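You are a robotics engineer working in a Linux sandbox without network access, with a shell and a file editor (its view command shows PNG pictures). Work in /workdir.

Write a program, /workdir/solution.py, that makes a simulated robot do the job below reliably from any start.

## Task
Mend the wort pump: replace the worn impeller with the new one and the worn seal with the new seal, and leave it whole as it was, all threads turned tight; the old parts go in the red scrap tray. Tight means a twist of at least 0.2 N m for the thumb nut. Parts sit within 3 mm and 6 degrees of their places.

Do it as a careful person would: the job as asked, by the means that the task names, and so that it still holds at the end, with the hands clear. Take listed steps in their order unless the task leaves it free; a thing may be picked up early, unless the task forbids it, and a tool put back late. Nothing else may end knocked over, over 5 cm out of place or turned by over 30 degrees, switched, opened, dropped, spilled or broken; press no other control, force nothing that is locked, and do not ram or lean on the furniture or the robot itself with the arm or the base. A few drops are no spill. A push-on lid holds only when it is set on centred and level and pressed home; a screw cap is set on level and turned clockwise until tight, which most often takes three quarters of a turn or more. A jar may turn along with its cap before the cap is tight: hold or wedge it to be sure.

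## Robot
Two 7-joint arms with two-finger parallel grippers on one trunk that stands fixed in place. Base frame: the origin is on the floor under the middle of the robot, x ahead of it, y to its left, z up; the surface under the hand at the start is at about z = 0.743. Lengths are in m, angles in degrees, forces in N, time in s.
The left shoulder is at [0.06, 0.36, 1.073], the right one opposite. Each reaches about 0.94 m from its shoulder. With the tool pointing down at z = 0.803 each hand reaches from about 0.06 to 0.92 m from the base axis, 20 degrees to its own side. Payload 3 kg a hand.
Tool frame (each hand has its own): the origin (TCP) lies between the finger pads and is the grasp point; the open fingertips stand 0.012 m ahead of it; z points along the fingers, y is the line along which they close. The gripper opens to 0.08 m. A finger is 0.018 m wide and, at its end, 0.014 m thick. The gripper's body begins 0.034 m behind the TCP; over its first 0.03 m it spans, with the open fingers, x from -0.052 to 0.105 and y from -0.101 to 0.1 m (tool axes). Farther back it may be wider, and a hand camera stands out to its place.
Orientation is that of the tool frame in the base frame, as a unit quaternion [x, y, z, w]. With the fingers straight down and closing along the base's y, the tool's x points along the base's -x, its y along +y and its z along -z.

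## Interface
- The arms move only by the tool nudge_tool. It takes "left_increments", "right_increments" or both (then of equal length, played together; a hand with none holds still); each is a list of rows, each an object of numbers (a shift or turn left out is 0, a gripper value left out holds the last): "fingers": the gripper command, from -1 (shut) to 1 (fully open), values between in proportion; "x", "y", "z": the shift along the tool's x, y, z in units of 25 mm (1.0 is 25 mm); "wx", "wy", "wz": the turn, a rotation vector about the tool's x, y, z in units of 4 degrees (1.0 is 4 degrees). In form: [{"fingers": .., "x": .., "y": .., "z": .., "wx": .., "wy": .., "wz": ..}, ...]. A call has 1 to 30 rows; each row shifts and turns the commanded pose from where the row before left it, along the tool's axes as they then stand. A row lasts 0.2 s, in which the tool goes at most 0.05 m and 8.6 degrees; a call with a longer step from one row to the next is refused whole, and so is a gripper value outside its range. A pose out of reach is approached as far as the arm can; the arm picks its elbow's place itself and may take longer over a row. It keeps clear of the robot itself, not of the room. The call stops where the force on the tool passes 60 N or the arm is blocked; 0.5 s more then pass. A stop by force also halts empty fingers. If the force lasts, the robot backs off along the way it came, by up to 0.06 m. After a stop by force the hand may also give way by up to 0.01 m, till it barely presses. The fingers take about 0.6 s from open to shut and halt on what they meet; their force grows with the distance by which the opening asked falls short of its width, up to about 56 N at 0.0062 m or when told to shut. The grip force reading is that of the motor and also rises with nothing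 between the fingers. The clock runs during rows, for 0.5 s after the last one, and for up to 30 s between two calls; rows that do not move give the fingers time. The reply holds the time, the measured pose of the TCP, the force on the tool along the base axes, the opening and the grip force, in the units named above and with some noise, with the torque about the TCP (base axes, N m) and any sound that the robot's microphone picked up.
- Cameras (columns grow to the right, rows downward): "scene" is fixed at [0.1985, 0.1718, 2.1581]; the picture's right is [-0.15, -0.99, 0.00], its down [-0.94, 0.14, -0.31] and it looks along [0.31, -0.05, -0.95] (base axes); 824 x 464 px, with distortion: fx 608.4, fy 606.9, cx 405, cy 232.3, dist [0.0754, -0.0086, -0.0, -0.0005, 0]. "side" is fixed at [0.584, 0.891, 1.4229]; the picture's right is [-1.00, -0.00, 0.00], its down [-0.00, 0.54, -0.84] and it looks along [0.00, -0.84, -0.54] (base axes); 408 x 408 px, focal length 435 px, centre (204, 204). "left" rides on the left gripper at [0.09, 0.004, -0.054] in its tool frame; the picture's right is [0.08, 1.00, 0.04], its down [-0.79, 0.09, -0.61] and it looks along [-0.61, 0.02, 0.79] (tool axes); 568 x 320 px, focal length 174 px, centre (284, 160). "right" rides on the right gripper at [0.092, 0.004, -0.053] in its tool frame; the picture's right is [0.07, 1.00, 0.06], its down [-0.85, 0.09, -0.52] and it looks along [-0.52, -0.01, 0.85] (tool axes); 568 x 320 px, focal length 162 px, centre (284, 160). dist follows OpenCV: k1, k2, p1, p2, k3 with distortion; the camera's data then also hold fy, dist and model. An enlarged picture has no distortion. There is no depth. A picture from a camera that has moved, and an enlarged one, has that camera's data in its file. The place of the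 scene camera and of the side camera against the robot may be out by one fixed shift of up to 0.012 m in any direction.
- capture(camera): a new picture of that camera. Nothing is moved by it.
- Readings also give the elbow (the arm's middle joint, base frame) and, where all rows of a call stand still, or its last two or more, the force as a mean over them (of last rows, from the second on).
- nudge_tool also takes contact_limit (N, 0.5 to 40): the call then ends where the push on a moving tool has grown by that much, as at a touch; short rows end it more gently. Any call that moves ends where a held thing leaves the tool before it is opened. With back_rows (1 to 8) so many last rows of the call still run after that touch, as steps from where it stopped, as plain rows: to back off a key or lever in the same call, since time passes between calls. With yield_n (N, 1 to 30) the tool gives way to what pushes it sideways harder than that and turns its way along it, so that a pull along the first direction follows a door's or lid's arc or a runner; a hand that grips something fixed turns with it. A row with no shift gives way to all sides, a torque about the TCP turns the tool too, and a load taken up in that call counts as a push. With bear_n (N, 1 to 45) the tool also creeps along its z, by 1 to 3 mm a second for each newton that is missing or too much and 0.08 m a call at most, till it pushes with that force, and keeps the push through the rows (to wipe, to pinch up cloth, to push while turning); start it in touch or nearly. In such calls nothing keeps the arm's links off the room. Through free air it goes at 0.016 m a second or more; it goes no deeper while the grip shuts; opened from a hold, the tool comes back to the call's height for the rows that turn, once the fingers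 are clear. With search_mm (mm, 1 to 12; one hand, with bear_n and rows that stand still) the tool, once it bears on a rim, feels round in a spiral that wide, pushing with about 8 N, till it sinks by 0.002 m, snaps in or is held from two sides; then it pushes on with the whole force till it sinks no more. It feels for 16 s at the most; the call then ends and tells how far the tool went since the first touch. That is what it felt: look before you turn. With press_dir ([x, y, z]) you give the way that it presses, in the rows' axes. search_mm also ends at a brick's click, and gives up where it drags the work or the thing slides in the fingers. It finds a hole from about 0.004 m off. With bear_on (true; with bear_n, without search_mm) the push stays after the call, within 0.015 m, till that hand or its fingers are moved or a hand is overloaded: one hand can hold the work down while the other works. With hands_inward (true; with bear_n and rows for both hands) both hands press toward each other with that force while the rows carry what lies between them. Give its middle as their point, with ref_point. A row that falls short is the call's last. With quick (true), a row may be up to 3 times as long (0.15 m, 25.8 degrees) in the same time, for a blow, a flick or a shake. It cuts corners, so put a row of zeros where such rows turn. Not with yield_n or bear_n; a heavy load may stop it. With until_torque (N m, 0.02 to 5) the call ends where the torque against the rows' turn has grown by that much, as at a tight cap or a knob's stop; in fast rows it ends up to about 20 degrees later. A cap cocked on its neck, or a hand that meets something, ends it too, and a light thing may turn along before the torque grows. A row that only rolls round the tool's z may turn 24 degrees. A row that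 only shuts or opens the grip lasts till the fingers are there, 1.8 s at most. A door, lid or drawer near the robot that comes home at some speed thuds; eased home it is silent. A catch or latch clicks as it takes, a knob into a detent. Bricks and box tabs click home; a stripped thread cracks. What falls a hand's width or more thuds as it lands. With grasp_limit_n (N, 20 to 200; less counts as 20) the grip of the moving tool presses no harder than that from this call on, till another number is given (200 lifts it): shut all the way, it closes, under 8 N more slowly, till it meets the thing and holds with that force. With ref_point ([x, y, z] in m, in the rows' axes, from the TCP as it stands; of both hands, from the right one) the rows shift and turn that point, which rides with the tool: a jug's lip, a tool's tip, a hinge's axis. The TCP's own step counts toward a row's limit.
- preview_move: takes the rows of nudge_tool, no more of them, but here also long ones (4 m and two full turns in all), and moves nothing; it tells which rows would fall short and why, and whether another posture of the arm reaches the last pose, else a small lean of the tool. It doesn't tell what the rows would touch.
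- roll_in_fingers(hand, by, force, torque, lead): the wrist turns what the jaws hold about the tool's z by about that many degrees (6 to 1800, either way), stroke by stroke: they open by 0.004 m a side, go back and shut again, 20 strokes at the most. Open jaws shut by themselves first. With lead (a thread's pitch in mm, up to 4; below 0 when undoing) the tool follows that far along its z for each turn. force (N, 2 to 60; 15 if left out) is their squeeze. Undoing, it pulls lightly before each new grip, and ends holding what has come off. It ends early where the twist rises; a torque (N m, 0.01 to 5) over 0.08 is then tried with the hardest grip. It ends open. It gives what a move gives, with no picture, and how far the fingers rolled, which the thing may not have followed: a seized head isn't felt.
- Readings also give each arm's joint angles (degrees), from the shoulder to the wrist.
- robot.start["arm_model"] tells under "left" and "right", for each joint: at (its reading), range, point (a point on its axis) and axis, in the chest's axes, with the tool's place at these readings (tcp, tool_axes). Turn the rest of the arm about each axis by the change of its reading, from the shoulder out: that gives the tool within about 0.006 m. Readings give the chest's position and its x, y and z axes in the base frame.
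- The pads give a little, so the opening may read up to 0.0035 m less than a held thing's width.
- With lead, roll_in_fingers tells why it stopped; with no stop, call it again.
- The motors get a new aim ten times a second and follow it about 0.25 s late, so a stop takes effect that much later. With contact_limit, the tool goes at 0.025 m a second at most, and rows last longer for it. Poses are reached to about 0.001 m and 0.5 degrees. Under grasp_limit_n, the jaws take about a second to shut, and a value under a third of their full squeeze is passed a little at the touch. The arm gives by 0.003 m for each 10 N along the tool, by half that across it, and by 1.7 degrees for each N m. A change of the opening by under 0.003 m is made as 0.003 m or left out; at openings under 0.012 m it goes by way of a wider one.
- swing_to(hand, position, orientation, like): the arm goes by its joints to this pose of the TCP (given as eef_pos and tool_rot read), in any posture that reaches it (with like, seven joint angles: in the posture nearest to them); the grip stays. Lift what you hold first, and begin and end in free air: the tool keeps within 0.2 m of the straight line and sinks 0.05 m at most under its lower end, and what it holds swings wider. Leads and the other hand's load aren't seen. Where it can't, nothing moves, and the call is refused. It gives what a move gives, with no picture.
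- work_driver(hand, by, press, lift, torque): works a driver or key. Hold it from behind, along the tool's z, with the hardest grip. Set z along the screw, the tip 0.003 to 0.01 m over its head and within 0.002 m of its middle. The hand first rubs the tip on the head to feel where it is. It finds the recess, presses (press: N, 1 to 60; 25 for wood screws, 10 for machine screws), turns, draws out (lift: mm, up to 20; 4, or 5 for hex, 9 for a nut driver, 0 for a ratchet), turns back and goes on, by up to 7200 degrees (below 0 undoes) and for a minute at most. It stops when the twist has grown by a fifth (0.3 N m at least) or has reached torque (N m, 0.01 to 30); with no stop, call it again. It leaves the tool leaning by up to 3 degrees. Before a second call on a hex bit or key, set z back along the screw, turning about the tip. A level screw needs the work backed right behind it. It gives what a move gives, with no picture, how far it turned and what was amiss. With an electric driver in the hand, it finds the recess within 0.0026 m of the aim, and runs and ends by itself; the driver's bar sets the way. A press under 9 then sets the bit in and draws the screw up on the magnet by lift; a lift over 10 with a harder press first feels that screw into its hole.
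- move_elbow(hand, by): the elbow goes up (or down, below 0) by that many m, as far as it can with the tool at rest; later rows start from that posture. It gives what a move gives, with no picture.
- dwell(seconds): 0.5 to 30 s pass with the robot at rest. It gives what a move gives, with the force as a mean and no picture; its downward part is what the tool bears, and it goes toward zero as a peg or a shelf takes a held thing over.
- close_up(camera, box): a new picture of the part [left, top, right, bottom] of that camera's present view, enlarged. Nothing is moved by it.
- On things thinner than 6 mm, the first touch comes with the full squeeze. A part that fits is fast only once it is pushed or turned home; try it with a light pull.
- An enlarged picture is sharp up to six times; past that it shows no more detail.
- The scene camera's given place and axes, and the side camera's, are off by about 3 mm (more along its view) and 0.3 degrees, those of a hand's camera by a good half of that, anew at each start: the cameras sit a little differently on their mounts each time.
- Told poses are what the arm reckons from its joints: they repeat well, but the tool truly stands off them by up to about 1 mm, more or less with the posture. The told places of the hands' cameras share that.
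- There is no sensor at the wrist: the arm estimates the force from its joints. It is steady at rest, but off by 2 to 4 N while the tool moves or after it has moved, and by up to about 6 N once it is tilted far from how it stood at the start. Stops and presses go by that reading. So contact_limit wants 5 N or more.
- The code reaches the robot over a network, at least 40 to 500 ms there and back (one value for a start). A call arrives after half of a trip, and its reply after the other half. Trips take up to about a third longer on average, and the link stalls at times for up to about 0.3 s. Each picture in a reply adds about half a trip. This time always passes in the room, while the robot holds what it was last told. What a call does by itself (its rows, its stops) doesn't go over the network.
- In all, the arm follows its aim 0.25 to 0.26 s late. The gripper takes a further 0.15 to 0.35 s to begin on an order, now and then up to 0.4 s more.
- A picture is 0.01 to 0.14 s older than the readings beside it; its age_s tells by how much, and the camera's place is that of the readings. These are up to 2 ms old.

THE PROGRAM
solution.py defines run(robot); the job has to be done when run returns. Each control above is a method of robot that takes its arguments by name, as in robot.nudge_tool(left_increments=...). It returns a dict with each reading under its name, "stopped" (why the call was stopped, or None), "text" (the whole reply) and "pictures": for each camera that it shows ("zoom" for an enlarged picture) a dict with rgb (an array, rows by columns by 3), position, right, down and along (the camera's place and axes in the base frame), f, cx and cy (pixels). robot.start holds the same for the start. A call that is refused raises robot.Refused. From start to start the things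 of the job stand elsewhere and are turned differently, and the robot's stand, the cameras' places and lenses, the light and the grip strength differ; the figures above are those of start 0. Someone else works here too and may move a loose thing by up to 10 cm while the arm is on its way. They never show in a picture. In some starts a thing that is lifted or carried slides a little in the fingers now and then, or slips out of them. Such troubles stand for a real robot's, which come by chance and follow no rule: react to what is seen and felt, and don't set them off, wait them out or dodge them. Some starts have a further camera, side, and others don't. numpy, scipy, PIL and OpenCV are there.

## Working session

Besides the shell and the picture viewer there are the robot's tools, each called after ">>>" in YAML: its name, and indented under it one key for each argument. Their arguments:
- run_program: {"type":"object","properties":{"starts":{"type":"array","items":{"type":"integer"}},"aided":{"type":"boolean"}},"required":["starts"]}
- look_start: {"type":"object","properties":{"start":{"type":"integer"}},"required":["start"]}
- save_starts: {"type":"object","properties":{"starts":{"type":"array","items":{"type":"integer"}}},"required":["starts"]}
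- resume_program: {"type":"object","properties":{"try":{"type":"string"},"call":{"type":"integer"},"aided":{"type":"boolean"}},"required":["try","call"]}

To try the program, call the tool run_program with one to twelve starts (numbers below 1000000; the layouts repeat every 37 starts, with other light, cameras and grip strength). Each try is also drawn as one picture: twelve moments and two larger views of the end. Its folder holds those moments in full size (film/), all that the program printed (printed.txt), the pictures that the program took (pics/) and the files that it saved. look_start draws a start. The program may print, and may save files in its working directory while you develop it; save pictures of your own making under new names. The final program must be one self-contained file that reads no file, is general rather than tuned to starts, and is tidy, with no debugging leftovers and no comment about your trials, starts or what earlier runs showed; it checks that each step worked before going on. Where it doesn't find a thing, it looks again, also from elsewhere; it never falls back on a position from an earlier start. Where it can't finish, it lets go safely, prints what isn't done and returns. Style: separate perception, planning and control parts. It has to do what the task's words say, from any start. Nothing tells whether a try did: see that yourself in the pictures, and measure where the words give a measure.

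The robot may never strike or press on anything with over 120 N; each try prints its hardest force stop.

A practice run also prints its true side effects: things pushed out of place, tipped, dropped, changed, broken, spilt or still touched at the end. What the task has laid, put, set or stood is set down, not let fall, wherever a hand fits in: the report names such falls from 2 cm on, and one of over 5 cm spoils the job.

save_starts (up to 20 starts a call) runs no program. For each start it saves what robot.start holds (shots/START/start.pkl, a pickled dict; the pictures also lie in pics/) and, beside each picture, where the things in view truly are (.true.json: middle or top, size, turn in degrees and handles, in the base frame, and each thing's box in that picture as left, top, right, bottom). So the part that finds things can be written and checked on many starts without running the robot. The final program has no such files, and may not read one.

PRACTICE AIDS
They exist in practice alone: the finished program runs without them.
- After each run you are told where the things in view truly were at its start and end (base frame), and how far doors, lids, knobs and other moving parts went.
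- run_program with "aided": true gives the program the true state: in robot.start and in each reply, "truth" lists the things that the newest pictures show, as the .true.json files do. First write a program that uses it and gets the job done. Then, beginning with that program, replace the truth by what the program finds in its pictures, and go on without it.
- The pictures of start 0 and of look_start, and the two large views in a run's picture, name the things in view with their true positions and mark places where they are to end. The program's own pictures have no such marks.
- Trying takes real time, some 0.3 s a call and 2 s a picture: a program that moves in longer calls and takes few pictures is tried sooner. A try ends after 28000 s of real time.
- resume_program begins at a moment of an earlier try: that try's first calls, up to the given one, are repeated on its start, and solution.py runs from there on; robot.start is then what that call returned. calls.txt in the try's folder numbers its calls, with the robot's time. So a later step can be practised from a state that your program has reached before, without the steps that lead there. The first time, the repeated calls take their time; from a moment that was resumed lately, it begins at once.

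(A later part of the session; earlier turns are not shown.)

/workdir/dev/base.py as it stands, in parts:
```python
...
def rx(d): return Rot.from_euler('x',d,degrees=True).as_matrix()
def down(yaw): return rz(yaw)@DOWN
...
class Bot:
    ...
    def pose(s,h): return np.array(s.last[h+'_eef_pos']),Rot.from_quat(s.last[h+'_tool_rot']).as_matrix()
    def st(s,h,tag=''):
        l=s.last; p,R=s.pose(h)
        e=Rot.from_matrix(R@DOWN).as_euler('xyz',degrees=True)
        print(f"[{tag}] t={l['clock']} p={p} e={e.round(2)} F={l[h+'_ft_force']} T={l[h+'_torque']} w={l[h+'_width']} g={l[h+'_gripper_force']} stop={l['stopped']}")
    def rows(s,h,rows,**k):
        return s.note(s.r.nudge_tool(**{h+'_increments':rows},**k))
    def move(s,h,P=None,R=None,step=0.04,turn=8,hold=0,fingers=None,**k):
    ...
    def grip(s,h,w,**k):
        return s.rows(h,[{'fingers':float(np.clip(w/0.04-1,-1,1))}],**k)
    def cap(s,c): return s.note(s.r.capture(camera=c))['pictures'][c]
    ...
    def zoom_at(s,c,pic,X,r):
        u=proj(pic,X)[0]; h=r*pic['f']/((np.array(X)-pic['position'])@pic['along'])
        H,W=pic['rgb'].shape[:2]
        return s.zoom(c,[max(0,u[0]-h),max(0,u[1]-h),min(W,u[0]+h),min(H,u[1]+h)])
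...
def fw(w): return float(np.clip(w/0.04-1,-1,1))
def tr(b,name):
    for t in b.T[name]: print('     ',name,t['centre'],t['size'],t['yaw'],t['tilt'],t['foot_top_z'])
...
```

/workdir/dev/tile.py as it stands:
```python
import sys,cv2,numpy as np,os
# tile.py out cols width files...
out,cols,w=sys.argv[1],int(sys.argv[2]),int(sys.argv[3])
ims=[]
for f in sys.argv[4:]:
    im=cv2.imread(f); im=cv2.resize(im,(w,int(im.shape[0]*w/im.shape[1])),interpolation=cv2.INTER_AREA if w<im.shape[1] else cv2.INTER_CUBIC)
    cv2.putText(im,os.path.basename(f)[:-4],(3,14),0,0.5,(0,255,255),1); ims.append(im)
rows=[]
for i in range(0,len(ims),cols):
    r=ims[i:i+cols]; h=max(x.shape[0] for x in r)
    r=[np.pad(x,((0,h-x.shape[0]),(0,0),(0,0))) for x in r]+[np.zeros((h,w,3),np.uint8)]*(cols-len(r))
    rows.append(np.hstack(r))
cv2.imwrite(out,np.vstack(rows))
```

>>> run_program:
  starts: [0]
  aided: true

```text
start 0: the program ran to its end; ended at 297 s after 139 calls; force stops 0; side effects: none; picture: runs/005_start0/film.png
truly, at the start (base frame, m): new impeller middle [0.571, 0.304, 0.766], turned 157.0 degrees; new seal middle [0.792, 0.355, 0.761], turned -165.0 degrees; pump cover middle [0.68, 0.163, 0.924], turned -89.0 degrees; thumb nut middle [0.729, 0.147, 0.92], turned 138.0 degrees; thumb nut middle [0.679, 0.223, 0.92], turned -109.0 degrees; thumb nut middle [0.632, 0.145, 0.92], turned 109.0 degrees; worn seal middle [0.68, 0.169, 0.887], turned -89.0 degrees; scrap tray top [0.69, -0.105, 0.748], turned -106.0 degrees
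truly, at the end (base frame, m): new impeller middle [0.571, 0.304, 0.766], turned 157.0 degrees; new seal middle [0.792, 0.355, 0.761], turned -165.0 degrees; pump cover middle [0.681, 0.162, 0.924], turned -89.0 degrees; thumb nut middle [0.469, 0.1, 0.765], turned 46.0 degrees; thumb nut middle [0.47, 0.18, 0.765], turned 164.0 degrees; thumb nut middle [0.47, 0.26, 0.765], turned -73.0 degrees; worn seal middle [0.68, 0.17, 0.887], turned -89.0 degrees; scrap tray top [0.69, -0.105, 0.748], turned -106.0 degrees
 as far along as the tool got"]
[back] t=273.8 p=[0.6316 0.1446 0.9461] e=[   0.23   -0.12 -179.43] F=[-0.1, 1.6, 1.4] T=[-0.08, 0.01, 0.16] w=0.038 g=0.0 stop=None
[]
[turned] t=277.8 p=[0.6311 0.1454 0.9476] e=[-0.16  0.16 91.13] F=[-0.3, 1.0, 0.3] T=[0.09, 0.07, 0.16] w=0.027 g=37.4 stop=None
[] [74.0, 33.2, -59.1, 111.0, 34.8, 55.6, 89.3]
[pull] t=279.5 p=[0.631  0.1451 0.9512] e=[-0.24  0.08 90.89] F=[-1.0, 2.1, -0.3] T=[-0.16, -0.06, 0.19] w=0.027 g=37.8 stop=None
[]
real 176.03568363189697
      thumb nut [0.469, 0.1, 0.765] [0.029, 0.029, 0.043] 46.0 0 [0.743, 0.787]
      thumb nut [0.47, 0.18, 0.765] [0.029, 0.029, 0.043] 164.0 0 [0.743, 0.787]
      thumb nut [0.631, 0.145, 0.932] [0.029, 0.029, 0.043] 18.0 1 [0.91, 0.953]
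[lift] t=281.6 p=[0.6309 0.1451 0.9812] e=[-0.16  0.16 90.89] F=[-0.8, 0.7, -2.1] T=[0.04, -0.1, 0.04] w=0.027 g=36.8 stop=None
      thumb nut [0.469, 0.1, 0.765] [0.029, 0.029, 0.043] 46.0 0 [0.743, 0.787]
      thumb nut [0.47, 0.18, 0.765] [0.029, 0.029, 0.043] 164.0 0 [0.743, 0.787]
      thumb nut [0.632, 0.145, 1.022] [0.029, 0.029, 0.043] -73.0 0 [1.0, 1.043]
[] t=285.6 p=[0.6319 0.1455 1.041 ] e=[0.   0.23 0.46] F=[0.2, 1.2, 0.3] T=[-0.06, -0.04, 0.12] w=0.027 g=37.1 stop=None
[] t=289.3 p=[0.4692 0.2603 0.8005] e=[-0.11 -0.11 -0.23] F=[-0.8, 0.8, 0.1] T=[0.11, -0.06, 0.06] w=0.027 g=37.4 stop=None
STOP stopped in row 11 (left hand): the force on the tool changed by as much as was asked; the commanded pose now lies on the row's line, as far along as the tool got
[down] t=292.1 p=[0.4699 0.2601 0.7847] e=[-0.11 -0.   -0.23] F=[-0.7, -0.1, 0.6] T=[-0.02, 0.07, 0.16] w=0.027 g=37.9 stop=stopped in row 11 (left hand): the force on the tool changed by as much as was asked; the commanded pose now lies on the row's line, as far along as the tool got
["stopped in row 11 (left hand): the force on the tool changed by as much as was asked; the commanded pose now lies on the row's line, as far along as the tool got"]
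[still] t=293.1 p=[0.4699 0.2601 0.7847] e=[-0.11 -0.   -0.23] F=[-0.6, 0.0, 0.0] T=[-0.03, 0.07, 0.15] w=0.027 g=37.3 stop=None
[open] t=294.3 p=[0.4699 0.2603 0.7847] e=[-0.11  0.34  0.23] F=[-0.8, 0.1, 0.3] T=[0.02, 0.01, 0.09] w=0.0498 g=0.1 stop=None
      thumb nut [0.469, 0.1, 0.765] [0.029, 0.029, 0.043] 46.0 0 [0.743, 0.787]
      thumb nut [0.47, 0.18, 0.765] [0.029, 0.029, 0.043] 164.0 0 [0.743, 0.787]
      thumb nut [0.47, 0.26, 0.765] [0.029, 0.029, 0.043] -73.0 0 [0.743, 0.787]
real 187.87232947349548
```

```bash
cd /workdir; r=runs/005_start0; grep -v "^\[\]$" $r/printed.txt | cut -c1-170 | head -75; grep -n "err\|pull\]" $r/printed.txt | tail -22 | cut -c1-150; ls $r/pics/*zoom.png; python3 dev/tile.py view/a.png 3 560 $(ls $r/pics/*zoom.png | sed -n '1p;3p;5p') $(ls $r/pics/*zoom.png | sed -n '2p;4p;6p')
```

```text
[] t=6.0 p=[0.7288 0.1471 0.9693] e=[  -0.     -0.11 -179.89] F=[-0.6, 1.1, 2.7] T=[-0.08, 0.06, 0.22] w=0.0422 g=0.0 stop=None
err [-0.2  0.1 -0.7]
err [-0.1  0.1  0.3]
err [-0.1  0.4 -0.8]
err [-0.2  0.2  0.6]
err [ 0.2 -0.1 -0.5]
step [ 0.2 -0.1 -0.2]
step [ 1.   0.  -0.3]
step [ 1.1  0.  -0.1]
step [ 1.1  0.  -0.1]
step [ 1.1  0.  -0.2]
step [ 1.1  0.  -0.2]
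step [ 1.1  0.  -0.2]
step [ 1.1  0.  -0.2]
step [ 1.1  0.  -0.2]
step [ 1.1  0.  -0.2]
step [ 1.1  0.  -0.2]
step [ 0.7 -0.8 -0. ]
[] t=20.4 p=[0.7289 0.147  0.9375] e=[  -0.     -0.11 -179.66] F=[-1.9, 1.7, 2.6] T=[-0.26, -0.13, 0.08] w=0.0422 g=0.0 stop=None
[-2.7, 37.6, 25.5, 87.9, -17.9, 58.7, -152.1]
[turned] t=24.8 p=[0.7291 0.1471 0.9383] e=[-0.08 -0.08 90.49] F=[-0.1, -0.9, -0.2] T=[-0.04, 0.13, 0.21] w=0.027 g=33.2 stop=None
[] [34.3, 36.4, -20.7, 88.3, 14.2, 57.9, 100.2]
[back] t=28.4 p=[0.7283 0.1473 0.9387] e=[  0.     0.11 180.  ] F=[0.4, 0.7, 0.1] T=[0.08, 0.27, 0.15] w=0.038 g=0.0 stop=None
[turned] t=32.9 p=[0.729  0.1473 0.9398] e=[ 0.    0.   90.08] F=[1.4, -0.6, -0.8] T=[-0.08, 0.01, 0.1] w=0.027 g=36.8 stop=None
[] [33.0, 36.1, -19.1, 88.2, 13.2, 58.0, 100.4]
[back] t=36.4 p=[0.7283 0.1471 0.9409] e=[   0.23   -0.23 -179.89] F=[0.6, 1.5, 1.3] T=[-0.14, 0.09, 0.03] w=0.038 g=0.0 stop=None
[turned] t=41.0 p=[0.729  0.1474 0.9422] e=[ 0.08 -0.08 90.32] F=[0.8, 1.1, 3.2] T=[-0.12, 0.26, 0.14] w=0.027 g=37.6 stop=None
[] [33.7, 36.2, -20.1, 87.9, 13.7, 58.5, 100.4]
[back] t=44.5 p=[0.7283 0.1466 0.9414] e=[ -0.23   0.23 180.  ] F=[0.1, 0.9, 1.9] T=[0.14, 0.25, 0.05] w=0.038 g=0.1 stop=None
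[turned] t=48.5 p=[0.7292 0.1471 0.9418] e=[-0.08  0.08 90.4 ] F=[-1.2, -1.5, 0.9] T=[-0.06, -0.07, 0.08] w=0.027 g=37.1 stop=None
[] [32.7, 35.8, -18.8, 88.3, 13.0, 58.0, 100.7]
[back] t=52.1 p=[0.7283 0.1468 0.942 ] e=[ -0.23   0.11 179.89] F=[0.9, 0.0, 1.4] T=[0.21, 0.16, 0.03] w=0.038 g=0.1 stop=None
[turned] t=56.1 p=[0.7292 0.1474 0.9433] e=[-0.08  0.24 90.32] F=[-2.0, 0.0, 2.1] T=[-0.08, -0.08, 0.19] w=0.027 g=36.8 stop=None
[] [33.4, 35.8, -19.7, 88.3, 13.6, 58.1, 100.3]
[back] t=59.7 p=[0.7286 0.147  0.944 ] e=[   0.11    0.11 -179.77] F=[0.8, -0.1, 2.1] T=[0.08, 0.22, 0.15] w=0.038 g=0.2 stop=None
[turned] t=63.5 p=[0.7291 0.1472 0.9446] e=[ 0.08  0.24 90.32] F=[-0.8, 0.7, 0.0] T=[-0.13, -0.01, 0.19] w=0.027 g=37.1 stop=None
[] [32.5, 35.7, -18.6, 88.0, 12.8, 58.5, 100.7]
[pull] t=65.1 p=[0.7291 0.1472 0.9446] e=[ 0.08  0.08 90.16] F=[-1.5, 1.7, -0.4] T=[-0.11, 0.0, 0.2] w=0.027 g=36.7 stop=stopped in row 5 (left hand): the force on the to
["stopped in row 5 (left hand): the force on the tool changed by as much as was asked; the commanded pose now lies on the row's line, as far along as the tool got"]
[back] t=69.5 p=[0.7286 0.1471 0.9448] e=[ -0.12   0.11 179.54] F=[-0.1, 1.5, 0.5] T=[-0.08, 0.12, 0.13] w=0.038 g=0.0 stop=None
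[turned] t=73.2 p=[0.7293 0.147  0.9454] e=[-0.08  0.08 90.  ] F=[0.5, -1.0, 1.2] T=[-0.02, 0.01, 0.09] w=0.027 g=37.1 stop=None
[] [32.2, 35.4, -18.1, 88.1, 12.3, 58.3, 100.7]
[pull] t=75.0 p=[0.7294 0.147  0.9454] e=[-0.16 -0.   89.84] F=[-0.1, -0.3, -6.6] T=[-0.03, -0.03, 0.1] w=0.027 g=37.9 stop=None
[back] t=80.2 p=[0.7284 0.1464 0.9501] e=[  0.     0.   179.66] F=[-0.2, 1.2, 0.2] T=[-0.22, 0.11, -0.09] w=0.038 g=0.1 stop=None
[turned] t=84.1 p=[0.7291 0.1475 0.9506] e=[ 0.    0.16 90.32] F=[-1.2, 0.0, 1.4] T=[-0.13, -0.02, 0.03] w=0.0266 g=37.1 stop=None
[] [31.9, 35.0, -17.9, 87.9, 12.1, 58.9, 101.1]
[pull] t=85.9 p=[0.7289 0.1474 0.955 ] e=[ 0.    0.16 90.16] F=[-1.8, 0.5, 0.0] T=[-0.03, -0.09, 0.1] w=0.0266 g=36.9 stop=None
real 52.406960010528564
      thumb nut [0.729, 0.147, 0.931] [0.029, 0.029, 0.043] 136.0 0 [0.909, 0.952]
      thumb nut [0.679, 0.223, 0.92] [0.029, 0.029, 0.043] -109.0 0 [0.899, 0.942]
      thumb nut [0.632, 0.145, 0.92] [0.029, 0.029, 0.043] 109.0 0 [0.898, 0.941]
[lift] t=88.0 p=[0.7288 0.1475 0.9856] e=[ 0.    0.16 90.16] F=[-0.1, 1.4, -0.4] T=[-0.08, 0.1, 0.06] w=0.0266 g=36.9 stop=None
      thumb nut [0.729, 0.148, 1.021] [0.029, 0.029, 0.043] 47.0 0 [0.999, 1.043]
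      thumb nut [0.679, 0.223, 0.92] [0.029, 0.029, 0.043] -109.0 0 [0.899, 0.942]
      thumb nut [0.632, 0.145, 0.92] [0.029, 0.029, 0.043] 109.0 0 [0.898, 0.941]
[] t=92.0 p=[0.7289 0.1474 1.0452] e=[0.   0.11 0.46] F=[-1.2, 1.2, 0.6] T=[-0.05, -0.06, -0.01] w=0.0266 g=36.7 stop=None
[] t=96.0 p=[0.4691 0.0994 0.8004] e=[-0.46  0.11 -0.  ] F=[-0.9, 1.1, 1.5] T=[-0.05, -0.06, 0.18] w=0.0266 g=37.3 stop=None
STOP stopped in row 8 (left hand): the force on the tool changed by as much as was asked; the commanded pose now lies on the row's line, as far along as the tool got
[down] t=98.2 p=[0.4695 0.0995 0.7894] e=[0.23 0.23 0.  ] F=[0.1, 1.3, 1.5] T=[-0.13, 0.03, 0.17] w=0.0266 g=36.8 stop=stopped in row 8 (left hand): the force on the tool
["stopped in row 8 (left hand): the force on the tool changed by as much as was asked; the commanded pose now lies on the row's line, as far along as the tool got"]
[still] t=99.2 p=[0.4695 0.0995 0.7894] e=[0.23 0.23 0.  ] F=[-0.1, 1.3, 1.9] T=[-0.12, 0.05, 0.17] w=0.0266 g=37.1 stop=None
[open] t=100.3 p=[0.4695 0.0995 0.7894] e=[0.23 0.11 0.  ] F=[0.1, 1.2, 1.8] T=[-0.12, 0.05, 0.17] w=0.0498 g=0.0 stop=None
      thumb nut [0.469, 0.1, 0.765] [0.029, 0.029, 0.043] 46.0 0 [0.743, 0.787]
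      thumb nut [0.679, 0.223, 0.92] [0.029, 0.029, 0.043] -109.0 0 [0.899, 0.942]
      thumb nut [0.632, 0.145, 0.92] [0.029, 0.029, 0.043] 109.0 0 [0.898, 0.941]
[] t=109.2 p=[0.6792 0.2231 0.9701] e=[ -0.34  -0.   179.89] F=[0.4, 0.3, 1.2] T=[-0.02, 0.08, 0.13] w=0.0426 g=0.0 stop=None
err [0.2 0.1 0.1]
err [ 0.2 -0.2  0.4]
err [ 0.1  0.  -0.4]
err [ 0.1  0.  -0.3]
err [-0.1 -0.1  0.6]
[] t=114.3 p=[0.679  0.2247 0.9408] e=[   0.34   -0.12 -179.77] F=[-3.6, 3.6, 8.6] T=[-0.35, -0.12, 0.08] w=0.0426 g=0.0 stop=None
[9.7, 22.9, 2.7, 107.2, -0.8, 49.9, -167.0]
[turned] t=118.0 p=[0.6793 0.2227 0.9376] e=[-0.16  0.   90.32] F=[3.7, 0.3, -2.1] T=[-0.17, -0.17, 0.02] w=0.027 g=33.3 stop=None
[] [48.9, 29.4, -40.4, 106.5, 23.6, 52.6, 87.9]
5:err [-0.2  0.2  0.6]
6:err [ 0.2 -0.1 -0.5]
43:[pull] t=65.1 p=[0.7291 0.1472 0.9446] e=[ 0.08  0.08 90.16] F=[-1.5, 1.7, -0.4] T=[-0.11, 0.0, 0.2] w=0.027 g=36.7 stop=stopped in row 5 (left han
49:[pull] t=75.0 p=[0.7294 0.147  0.9454] e=[-0.16 -0.   89.84] F=[-0.1, -0.3, -6.6] T=[-0.03, -0.03, 0.1] w=0.027 g=37.9 stop=None
55:[pull] t=85.9 p=[0.7289 0.1474 0.955 ] e=[ 0.    0.16 90.16] F=[-1.8, 0.5, 0.0] T=[-0.03, -0.09, 0.1] w=0.0266 g=36.9 stop=None
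76:err [0.2 0.1 0.1]
77:err [ 0.2 -0.2  0.4]
78:err [ 0.1  0.  -0.4]
79:err [ 0.1  0.  -0.3]
80:err [-0.1 -0.1  0.6]
105:[pull] t=157.8 p=[0.6789 0.2236 0.9448] e=[-0.16  0.   90.4 ] F=[0.3, 1.0, 0.7] T=[0.05, 0.01, 0.25] w=0.027 g=37.4 stop=stopped in row 5 (left ha
111:[pull] t=167.6 p=[0.6791 0.2225 0.9461] e=[ 0.16  0.16 90.81] F=[-0.3, -1.3, 0.8] T=[0.15, -0.03, 0.07] w=0.0266 g=37.6 stop=stopped in row 4 (lef
117:[pull] t=178.0 p=[0.6792 0.2238 0.9512] e=[-0.24  0.08 90.16] F=[-0.7, 0.1, -0.9] T=[0.06, 0.2, 0.14] w=0.027 g=36.2 stop=None
138:err [-0.3  0.7  0.4]
139:err [-0.2 -0.6  0.4]
140:err [0.3 0.3 0.2]
141:err [ 0.3 -0.5  0.1]
142:err [-0.6 -0.1 -0.2]
167:[pull] t=250.1 p=[0.6314 0.1445 0.9442] e=[-0.08  0.08 90.16] F=[-1.7, 0.6, 0.9] T=[-0.01, -0.04, -0.05] w=0.027 g=37.1 stop=stopped in row 5 (lef
173:[pull] t=259.9 p=[0.6314 0.1451 0.9451] e=[ 0.    0.   90.49] F=[-0.2, 1.4, 1.6] T=[0.21, 0.04, 0.02] w=0.027 g=37.7 stop=stopped in row 5 (left h
179:[pull] t=269.6 p=[0.6315 0.1456 0.9458] e=[ 0.    0.16 91.13] F=[-1.1, 2.0, 0.0] T=[-0.04, -0.13, 0.12] w=0.027 g=37.4 stop=stopped in row 5 (left
185:[pull] t=279.5 p=[0.631  0.1451 0.9512] e=[-0.24  0.08 90.89] F=[-1.0, 2.1, -0.3] T=[-0.16, -0.06, 0.19] w=0.027 g=37.8 stop=None
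runs/005_start0/pics/053_zoom.png
runs/005_start0/pics/059_zoom.png
runs/005_start0/pics/105_zoom.png
runs/005_start0/pics/110_zoom.png
runs/005_start0/pics/157_zoom.png
runs/005_start0/pics/163_zoom.png
```

View /workdir/view/a.png

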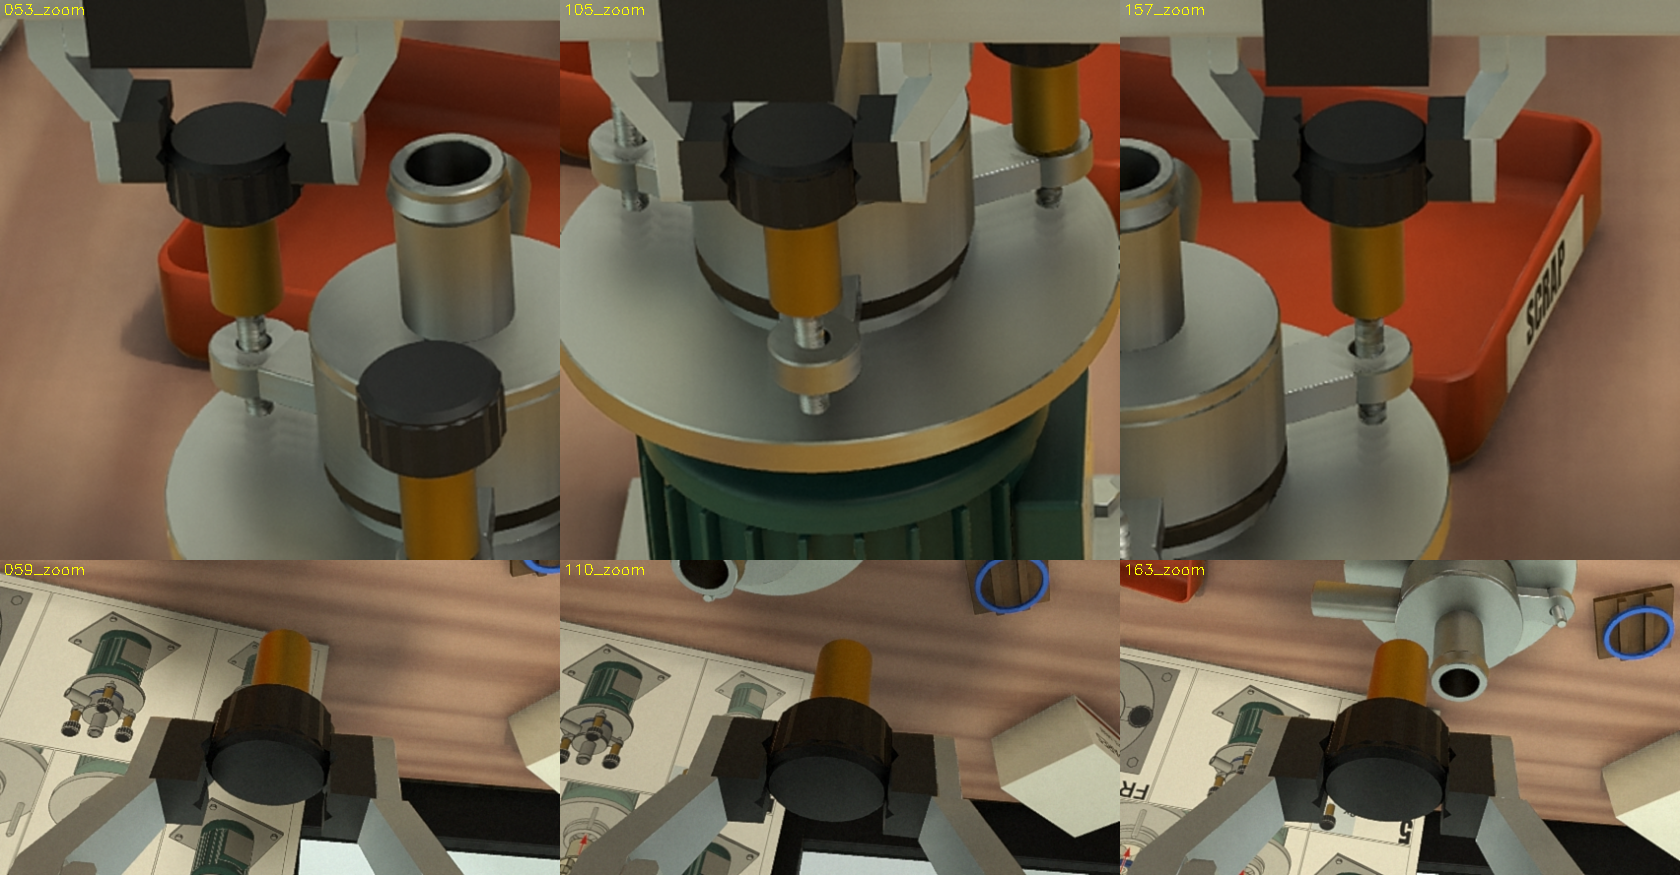

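```bash
cd /workdir; cat > dev/e4.py <<'E'
def run(robot):
    b=Bot(robot); t0=time.time()
    H='left'
    side=b.cap('side'); scene=b.cap('scene')
    c=np.array([0.680,0.1692,0.959])
    b.move(H,c+[0,0,0.08],down(0),fingers=fw(0.04))
    b.move(H,c+[0,0,0.03],down(-90)); 
    b.move(H,c+[0,0,-0.016],down(-90),step=0.005,contact_limit=8); b.st(H)
    b.zoom_at('side',side,c-[0,0,0.04],0.08)
    b.rows(H,[{'fingers':-1}],grasp_limit_n=200); b.st(H,'grip')
    b.move(H,c+[0,0,0.03],None,step=0.004,contact_limit=30); b.st(H,'lift')
    b.zoom_at('side',side,c-[0,0,0.03],0.09); tr(b,'pump cover')
    b.move(H,c+[0,0,0.1],down(0))
    p=b.cap(H); b.zoom_at(H,p,b.pose(H)[0]-[0,0,0.04],0.08)
    b.move(H,[0.58,0.56,1.06],down(0))
    # show the underside to the side camera
    b.move(H,[0.58,0.56,1.06],rx(100)@down(0)); b.st(H)
    b.zoom_at('side',side,b.pose(H)[0]+[0,0.03,0],0.09); tr(b,'pump cover')
    b.move(H,[0.58,0.56,1.06],down(0))
    b.move(H,[0.58,0.56,0.82],down(0))
    b.move(H,[0.58,0.56,0.78],down(0),step=0.002,contact_limit=8); b.st(H,'down')
    b.grip(H,0.05); b.move(H,[0.58,0.56,1.1],down(0))
    b.zoom_at('side',side,c-[0,0,0.07],0.08);b.zoom_at('side',side,c-[0,0,0.07],0.04); b.zoom_at('scene',scene,c-[0,0,0.07],0.08)
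    for n in ('pump cover','worn seal','worn impeller'): tr(b,n)
    # finger profile
    b.move(H,[0.58,0.56,1.15],rx(-35)@down(90),fingers=fw(0.03)); b.st(H)
    b.zoom_at('side',side,b.pose(H)[0]+[0,0,0.01],0.05)
    b.move(H,[0.58,0.56,1.15],rx(40)@down(90)); b.st(H)
    b.zoom_at('side',side,b.pose(H)[0]+[0,0,0.01],0.05)
    b.move(H,[0.58,0.56,1.15],rx(40)@down(45)); b.st(H)
    b.zoom_at('side',side,b.pose(H)[0]+[0,0,0.0],0.035)
    b.move(H,[0.58,0.56,1.15],rx(40)@down(0)); b.st(H)
    b.cap('side')
    b.move(H,[0.58,0.56,1.15],down(0),fingers=1)
    for dx in (0,0.045,0.09):
        b.move(H,c+[dx,0,0.0],down(0)); p=b.cap(H); b.zoom_at(H,p,c-[0,0,0.07],0.075)
E
cat dev/base.py dev/e4.py > solution.py
```

```text
(no output)
```

>>> resume_program:
  try: "005_start0"
  call: 139
  aided: true

```text
start 0: the program ran to its end; ended at 350 s after 41 calls; force stops 0; side effects: none; picture: runs/006_start0/film.png
truly, at the start (base frame, m): new impeller middle [0.571, 0.304, 0.766], turned 157.0 degrees; new seal middle [0.792, 0.355, 0.761], turned -165.0 degrees; pump cover middle [0.68, 0.163, 0.924], turned -89.0 degrees; thumb nut middle [0.729, 0.147, 0.92], turned 138.0 degrees; thumb nut middle [0.679, 0.223, 0.92], turned -109.0 degrees; thumb nut middle [0.632, 0.145, 0.92], turned 109.0 degrees; worn seal middle [0.68, 0.169, 0.887], turned -89.0 degrees; scrap tray top [0.69, -0.105, 0.748], turned -106.0 degrees
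truly, at the end (base frame, m): new impeller middle [0.571, 0.304, 0.766], turned 157.0 degrees; new seal middle [0.792, 0.355, 0.761], turned -165.0 degrees; pump cover middle [0.588, 0.56, 0.778], turned 1.0 degrees; thumb nut middle [0.469, 0.1, 0.765], turned 46.0 degrees; thumb nut middle [0.47, 0.18, 0.765], turned 164.0 degrees; thumb nut middle [0.47, 0.26, 0.765], turned -73.0 degrees; worn impeller middle [0.68, 0.169, 0.885], turned -89.0 degrees; worn seal middle [0.68, 0.17, 0.887], turned -89.0 degrees; scrap tray top [0.69, -0.105, 0.748], turned -106.0 degrees; seal rest middle [0.791, 0.354, 0.751], turned -69.0 degrees; leaflet middle [1.006, -0.051, 0.882], turned -99.0 degrees; red scrap tray middle [0.69, -0.105, 0.76], turned -106.0 degrees
[] t=304.8 p=[0.6802 0.17   0.9429] e=[  0.24   0.08 -89.92] F=[-1.2, 1.1, 2.5] T=[-0.04, -0.21, 0.15] w=0.0399 g=0.0 stop=None
[grip] t=306.1 p=[0.6803 0.17   0.9431] e=[  0.08   0.08 -89.84] F=[-0.8, 1.2, 2.0] T=[-0.11, -0.14, 0.12] w=0.0239 g=56.0 stop=None
[lift] t=309.1 p=[0.6804 0.1686 0.9884] e=[  0.24   0.08 -89.92] F=[-0.2, 0.1, -3.5] T=[0.18, 0.13, -0.05] w=0.0243 g=56.1 stop=None
      pump cover [0.681, 0.161, 0.969] [0.14, 0.118, 0.07] -89.0 0 [0.934, 1.004]
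[] t=318.4 p=[0.581  0.5598 1.0601] e=[99.9   0.1  -0.24] F=[-2.5, 3.6, -6.1] T=[0.33, 0.01, -0.35] w=0.0243 g=56.1 stop=None
      pump cover [0.589, 0.578, 1.064] [0.14, 0.118, 0.07] -1.0 100 [0.999, 1.128]
STOP stopped in row 14 (left hand): the force on the tool changed by as much as was asked; the commanded pose now lies on the row's line, as far along as the tool got
[down] t=326.9 p=[0.5808 0.5597 0.7972] e=[ 0.11 -0.    0.34] F=[-0.3, 0.9, 1.7] T=[-0.18, -0.02, 0.08] w=0.0243 g=56.1 stop=stopped in row 14 (left hand): the force on the tool changed by as much as was asked; the commanded pose now lies on the row's line, as far along as the tool got
      pump cover [0.588, 0.56, 0.778] [0.14, 0.118, 0.07] 1.0 0 [0.743, 0.813]
      worn seal [0.68, 0.17, 0.887] [0.063, 0.063, 0.005] -89.0 0 [0.884, 0.889]
      worn impeller [0.68, 0.169, 0.885] [0.048, 0.048, 0.045] -89.0 0 [0.863, 0.908]
[] t=334.5 p=[0.5798 0.5603 1.1501] e=[ 0.13 35.08 89.87] F=[1.5, 0.9, -0.6] T=[0.02, 0.19, 0.07] w=0.0304 g=0.0 stop=None
[] t=337.2 p=[0.5793 0.5608 1.1505] e=[ -0.45 -40.28  90.51] F=[-1.9, 1.3, -0.6] T=[-0.25, -0.13, -0.12] w=0.0304 g=0.0 stop=None
[] t=339.9 p=[0.5804 0.5593 1.1496] e=[ 30.82 -27.07  37.35] F=[-1.8, 0.9, 0.3] T=[-0.27, 0.03, 0.03] w=0.0304 g=0.1 stop=None
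[] t=341.8 p=[0.58   0.5602 1.1496] e=[39.88  0.25 -0.03] F=[-2.1, 1.1, 0.9] T=[-0.21, -0.06, -0.02] w=0.0304 g=0.0 stop=None
```

```bash
cd /workdir; r=runs/006_start0; ls $r/pics/*zoom.png | tr '\n' ' '; python3 dev/tile.py view/a.png 3 620 $(ls $r/pics/*zoom.png | sed -n '2p;4p;5p;6p;8p;9p;10p') $(ls $r/pics/*side.png | tail -1) ; python3 dev/tile.py view/b.png 2 800 $(ls $r/pics/*zoom.png | sed -n '3p;7p;11,13p')
```

```text
runs/006_start0/pics/178_zoom.png runs/006_start0/pics/181_zoom.png runs/006_start0/pics/184_zoom.png runs/006_start0/pics/188_zoom.png runs/006_start0/pics/194_zoom.png runs/006_start0/pics/195_zoom.png runs/006_start0/pics/196_zoom.png runs/006_start0/pics/199_zoom.png runs/006_start0/pics/201_zoom.png runs/006_start0/pics/203_zoom.png runs/006_start0/pics/209_zoom.png runs/006_start0/pics/212_zoom.png runs/006_start0/pics/215_zoom.png 
```

View /workdir/view/a.png

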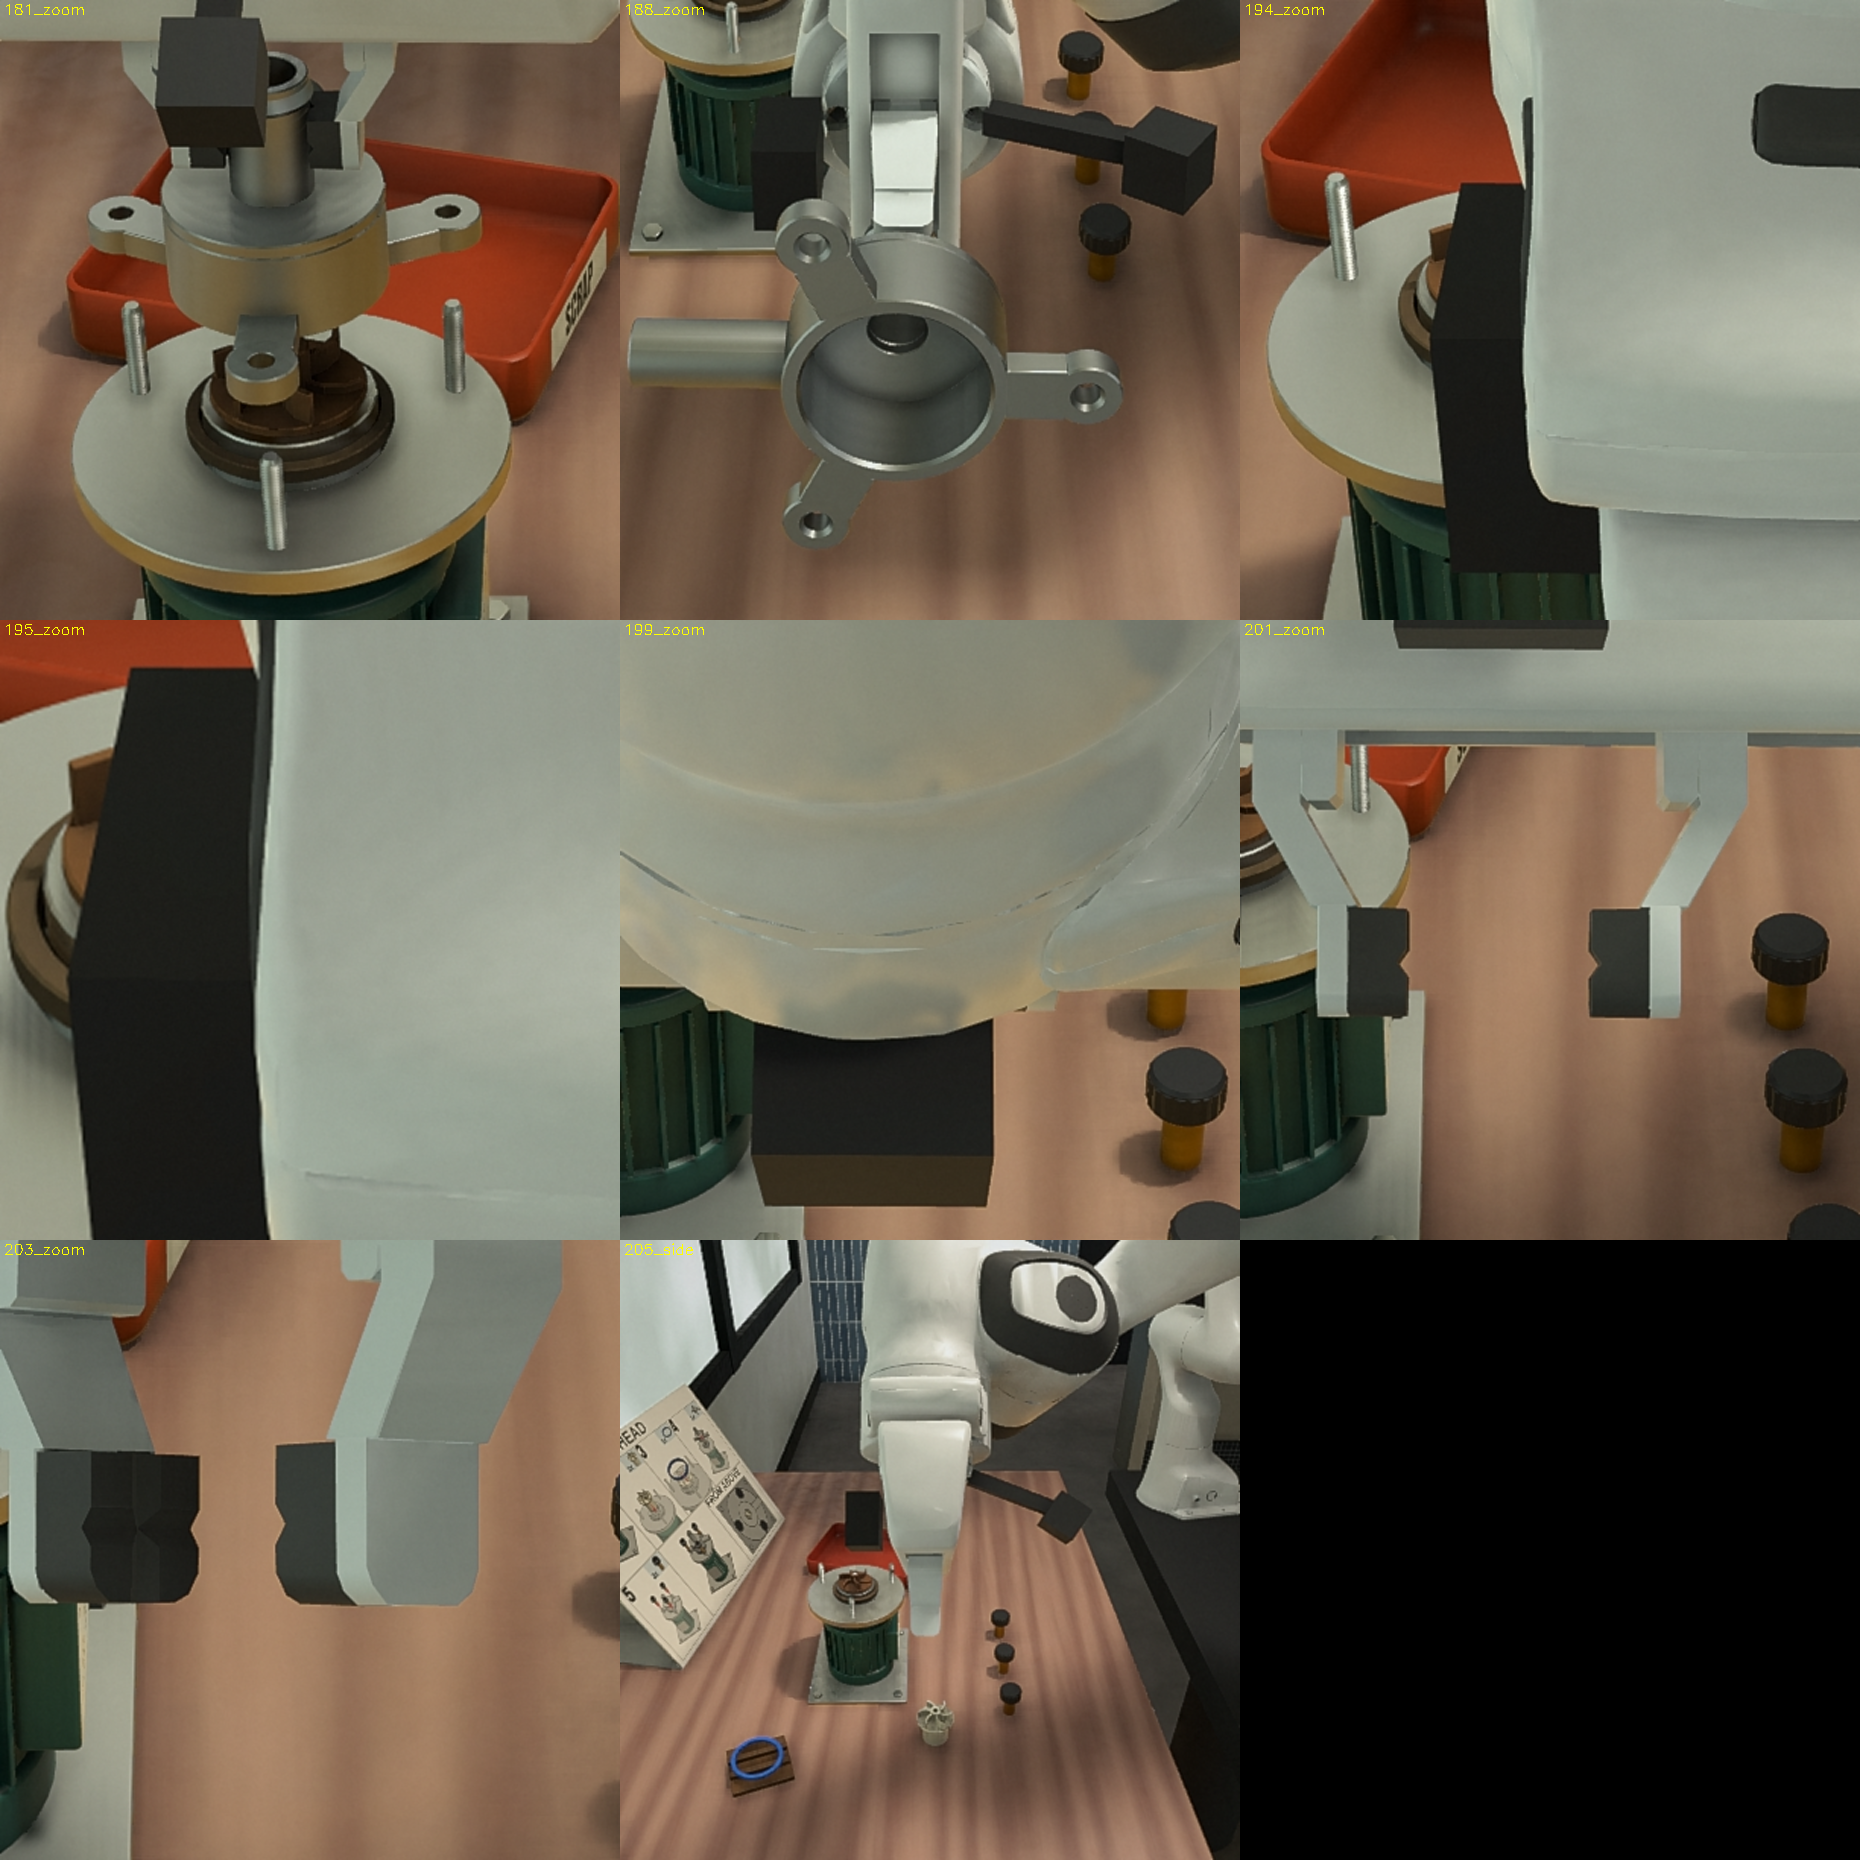

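View /workdir/view/b.png

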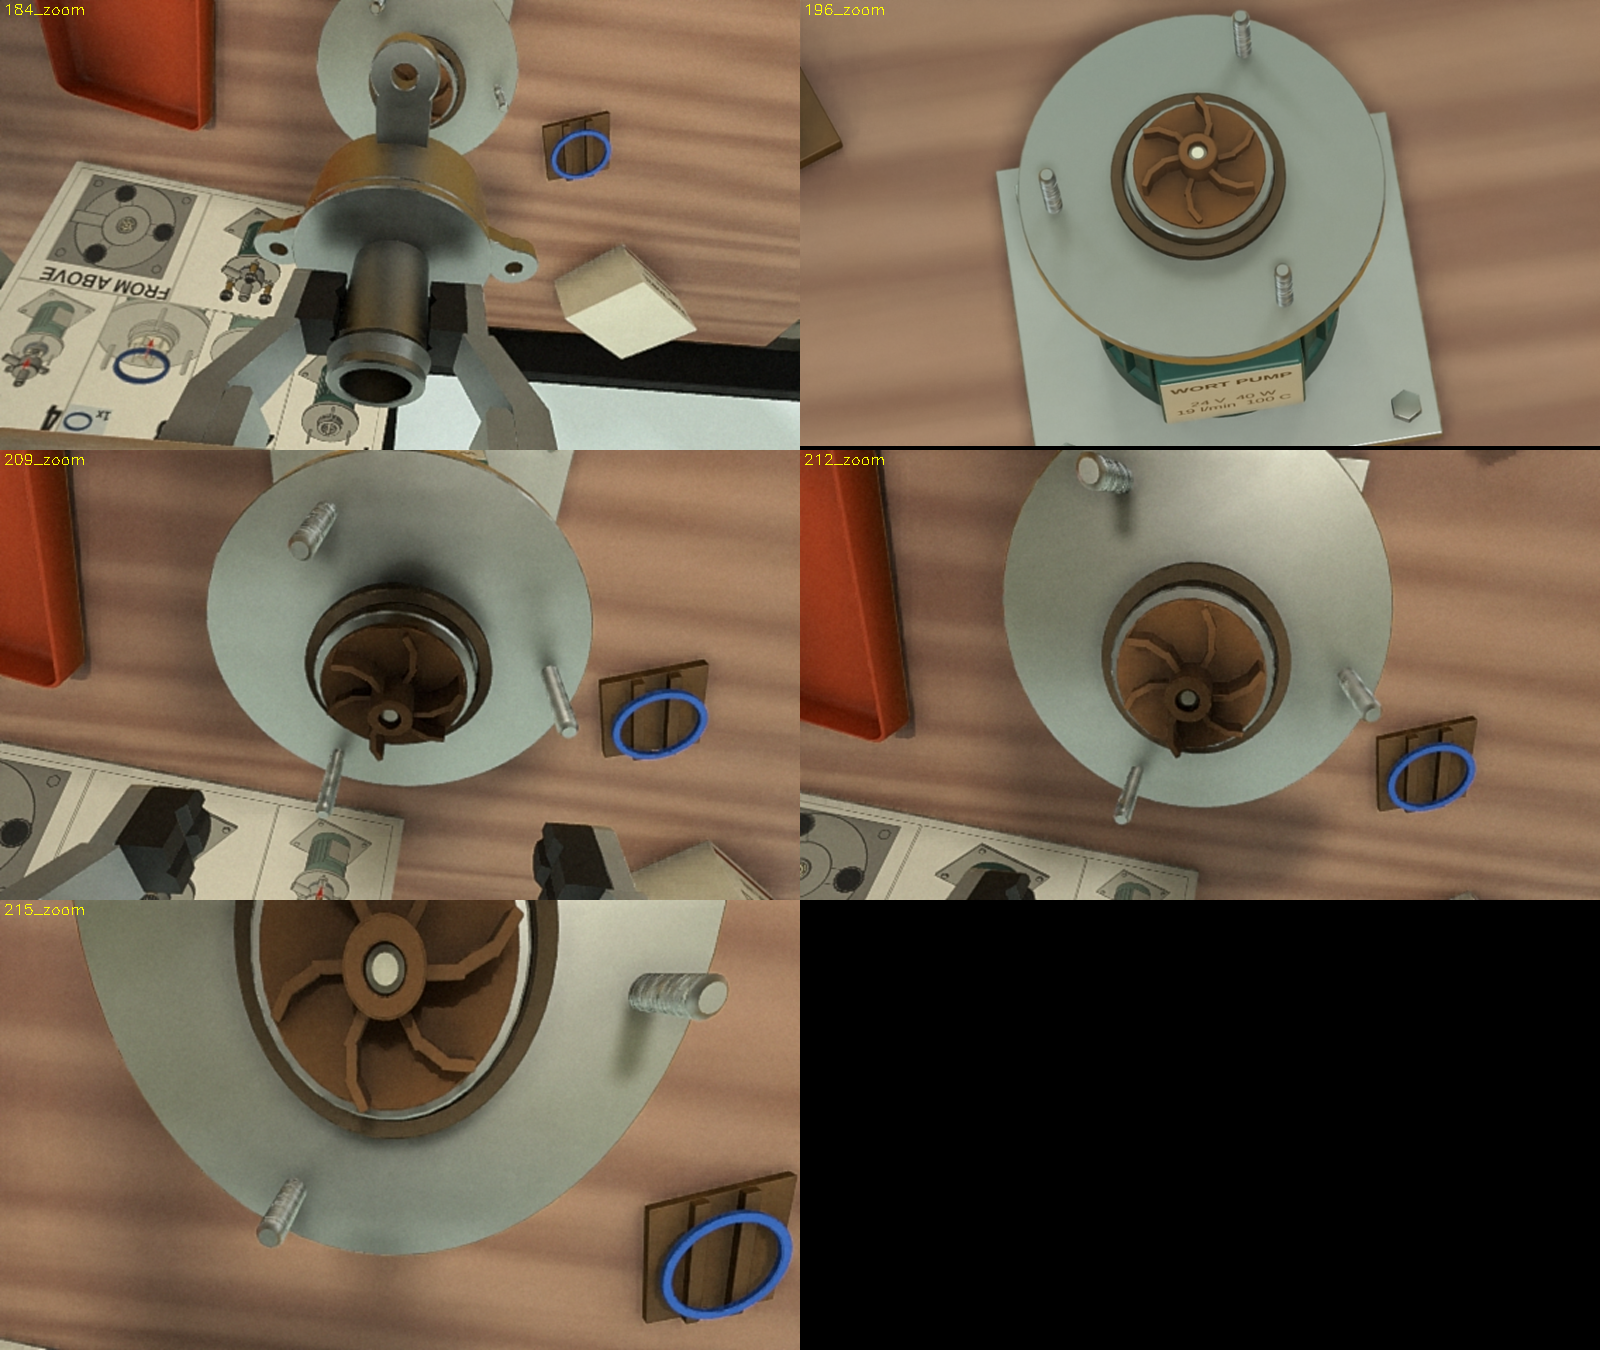

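```bash
cd /workdir; tail -2 runs/006_start0/calls.txt; cat > dev/e5.py <<'E'
def run(robot):
    b=Bot(robot); t0=time.time()
    H='left'
    side=b.cap('side'); scene=b.cap('scene')
    b.move('right',[0.4,-0.45,1.15],None)
    c=np.array([0.680,0.1692,0.0])
    def hz(r=0.05,dz=0.01):
        p=b.cap(H); b.zoom_at(H,p,b.pose(H)[0]-[0,0,dz],r)
    R=down(-90)
    b.move(H,c+[0,0,0.95],R,fingers=fw(0.074))
    b.move(H,c+[0,0,0.88],R,step=0.002,contact_limit=8); b.st(H,'flange')
    b.move(H,c+[0,0,0.894],R,step=0.002); b.st(H,'at seal')
    for w in (0.064,0.061,0.058):
        b.grip(H,w); b.st(H,'grip'); 
    b.zoom_at('side',side,c+[0,0,0.89],0.06); hz()
    for i in range(4):
        b.rows(H,[{'z':-0.04}]*2+[{'x':0}]*2); b.st(H,'pull')
    b.zoom_at('side',side,c+[0,0,0.89],0.06); tr(b,'worn seal')
    b.move(H,c+[0,0,0.94],R,step=0.004); b.st(H,'up'); b.zoom_at('side',side,c+[0,0,0.91],0.06); hz(); tr(b,'worn seal')
    b.move(H,[0.68,-0.09,0.94],down(-90)); b.move(H,[0.68,-0.09,0.79],down(-106)); b.st(H)
    b.move(H,[0.68,-0.09,0.765],down(-106),step=0.002,contact_limit=8); b.st(H)
    for w in (0.055,0.05,0.045,0.04):
        b.grip(H,w); b.st(H,'grip'); hz(); tr(b,'worn seal')
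    b.grip(H,0.075); b.move(H,[0.68,-0.09,0.96],down(-90))
    b.move(H,c+[0,0,0.96],R,fingers=fw(0.06)); hz(0.05,0.06)
    b.move(H,c+[0,0,0.903],R,step=0.003,contact_limit=8); b.st(H,'at imp')
    b.rows(H,[{'fingers':-1}],grasp_limit_n=30); b.st(H,'grip'); b.zoom_at('side',side,c+[0,0,0.89],0.06); hz()
    for i in range(6):
        b.rows(H,[{'z':-0.04}]*3+[{'x':0}]*2); b.st(H,'pull')
    b.move(H,c+[0,0,0.97],R,step=0.004); b.st(H,'up'); b.zoom_at('side',side,c+[0,0,0.92],0.07); hz(); tr(b,'worn impeller')
    b.move(H,[0.58,0.56,1.06],down(0))
    b.move(H,[0.58,0.56,1.06],rx(115)@down(0)); b.st(H)
    b.zoom_at('side',side,b.pose(H)[0]+[0,0.02,0.01],0.04)
    b.move(H,[0.58,0.56,1.06],down(0))
    b.move(H,[0.73,-0.09,1.0],down(-106)); b.move(H,[0.73,-0.1,0.82],down(-106))
    b.move(H,[0.73,-0.1,0.77],down(-106),step=0.002,contact_limit=8); b.st(H)
    b.grip(H,0.06); b.move(H,[0.73,-0.1,0.96],down(-106))
    b.zoom_at('side',side,c+[0,0,0.885],0.07); b.zoom_at('scene',scene,c+[0,0,0.885],0.07)
    for dx in (0,0.045,0.08):
        b.move(H,c+[dx,0,0.96],down(0)); p=b.cap(H); b.zoom_at(H,p,c+[0,0,0.885],0.06)
    for n in ('pump cover','worn seal','worn impeller'): tr(b,n)
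E
cat dev/base.py dev/e5.py > solution.py
```

```text
179 349.4 s capture
180 349.5 s close_up
```

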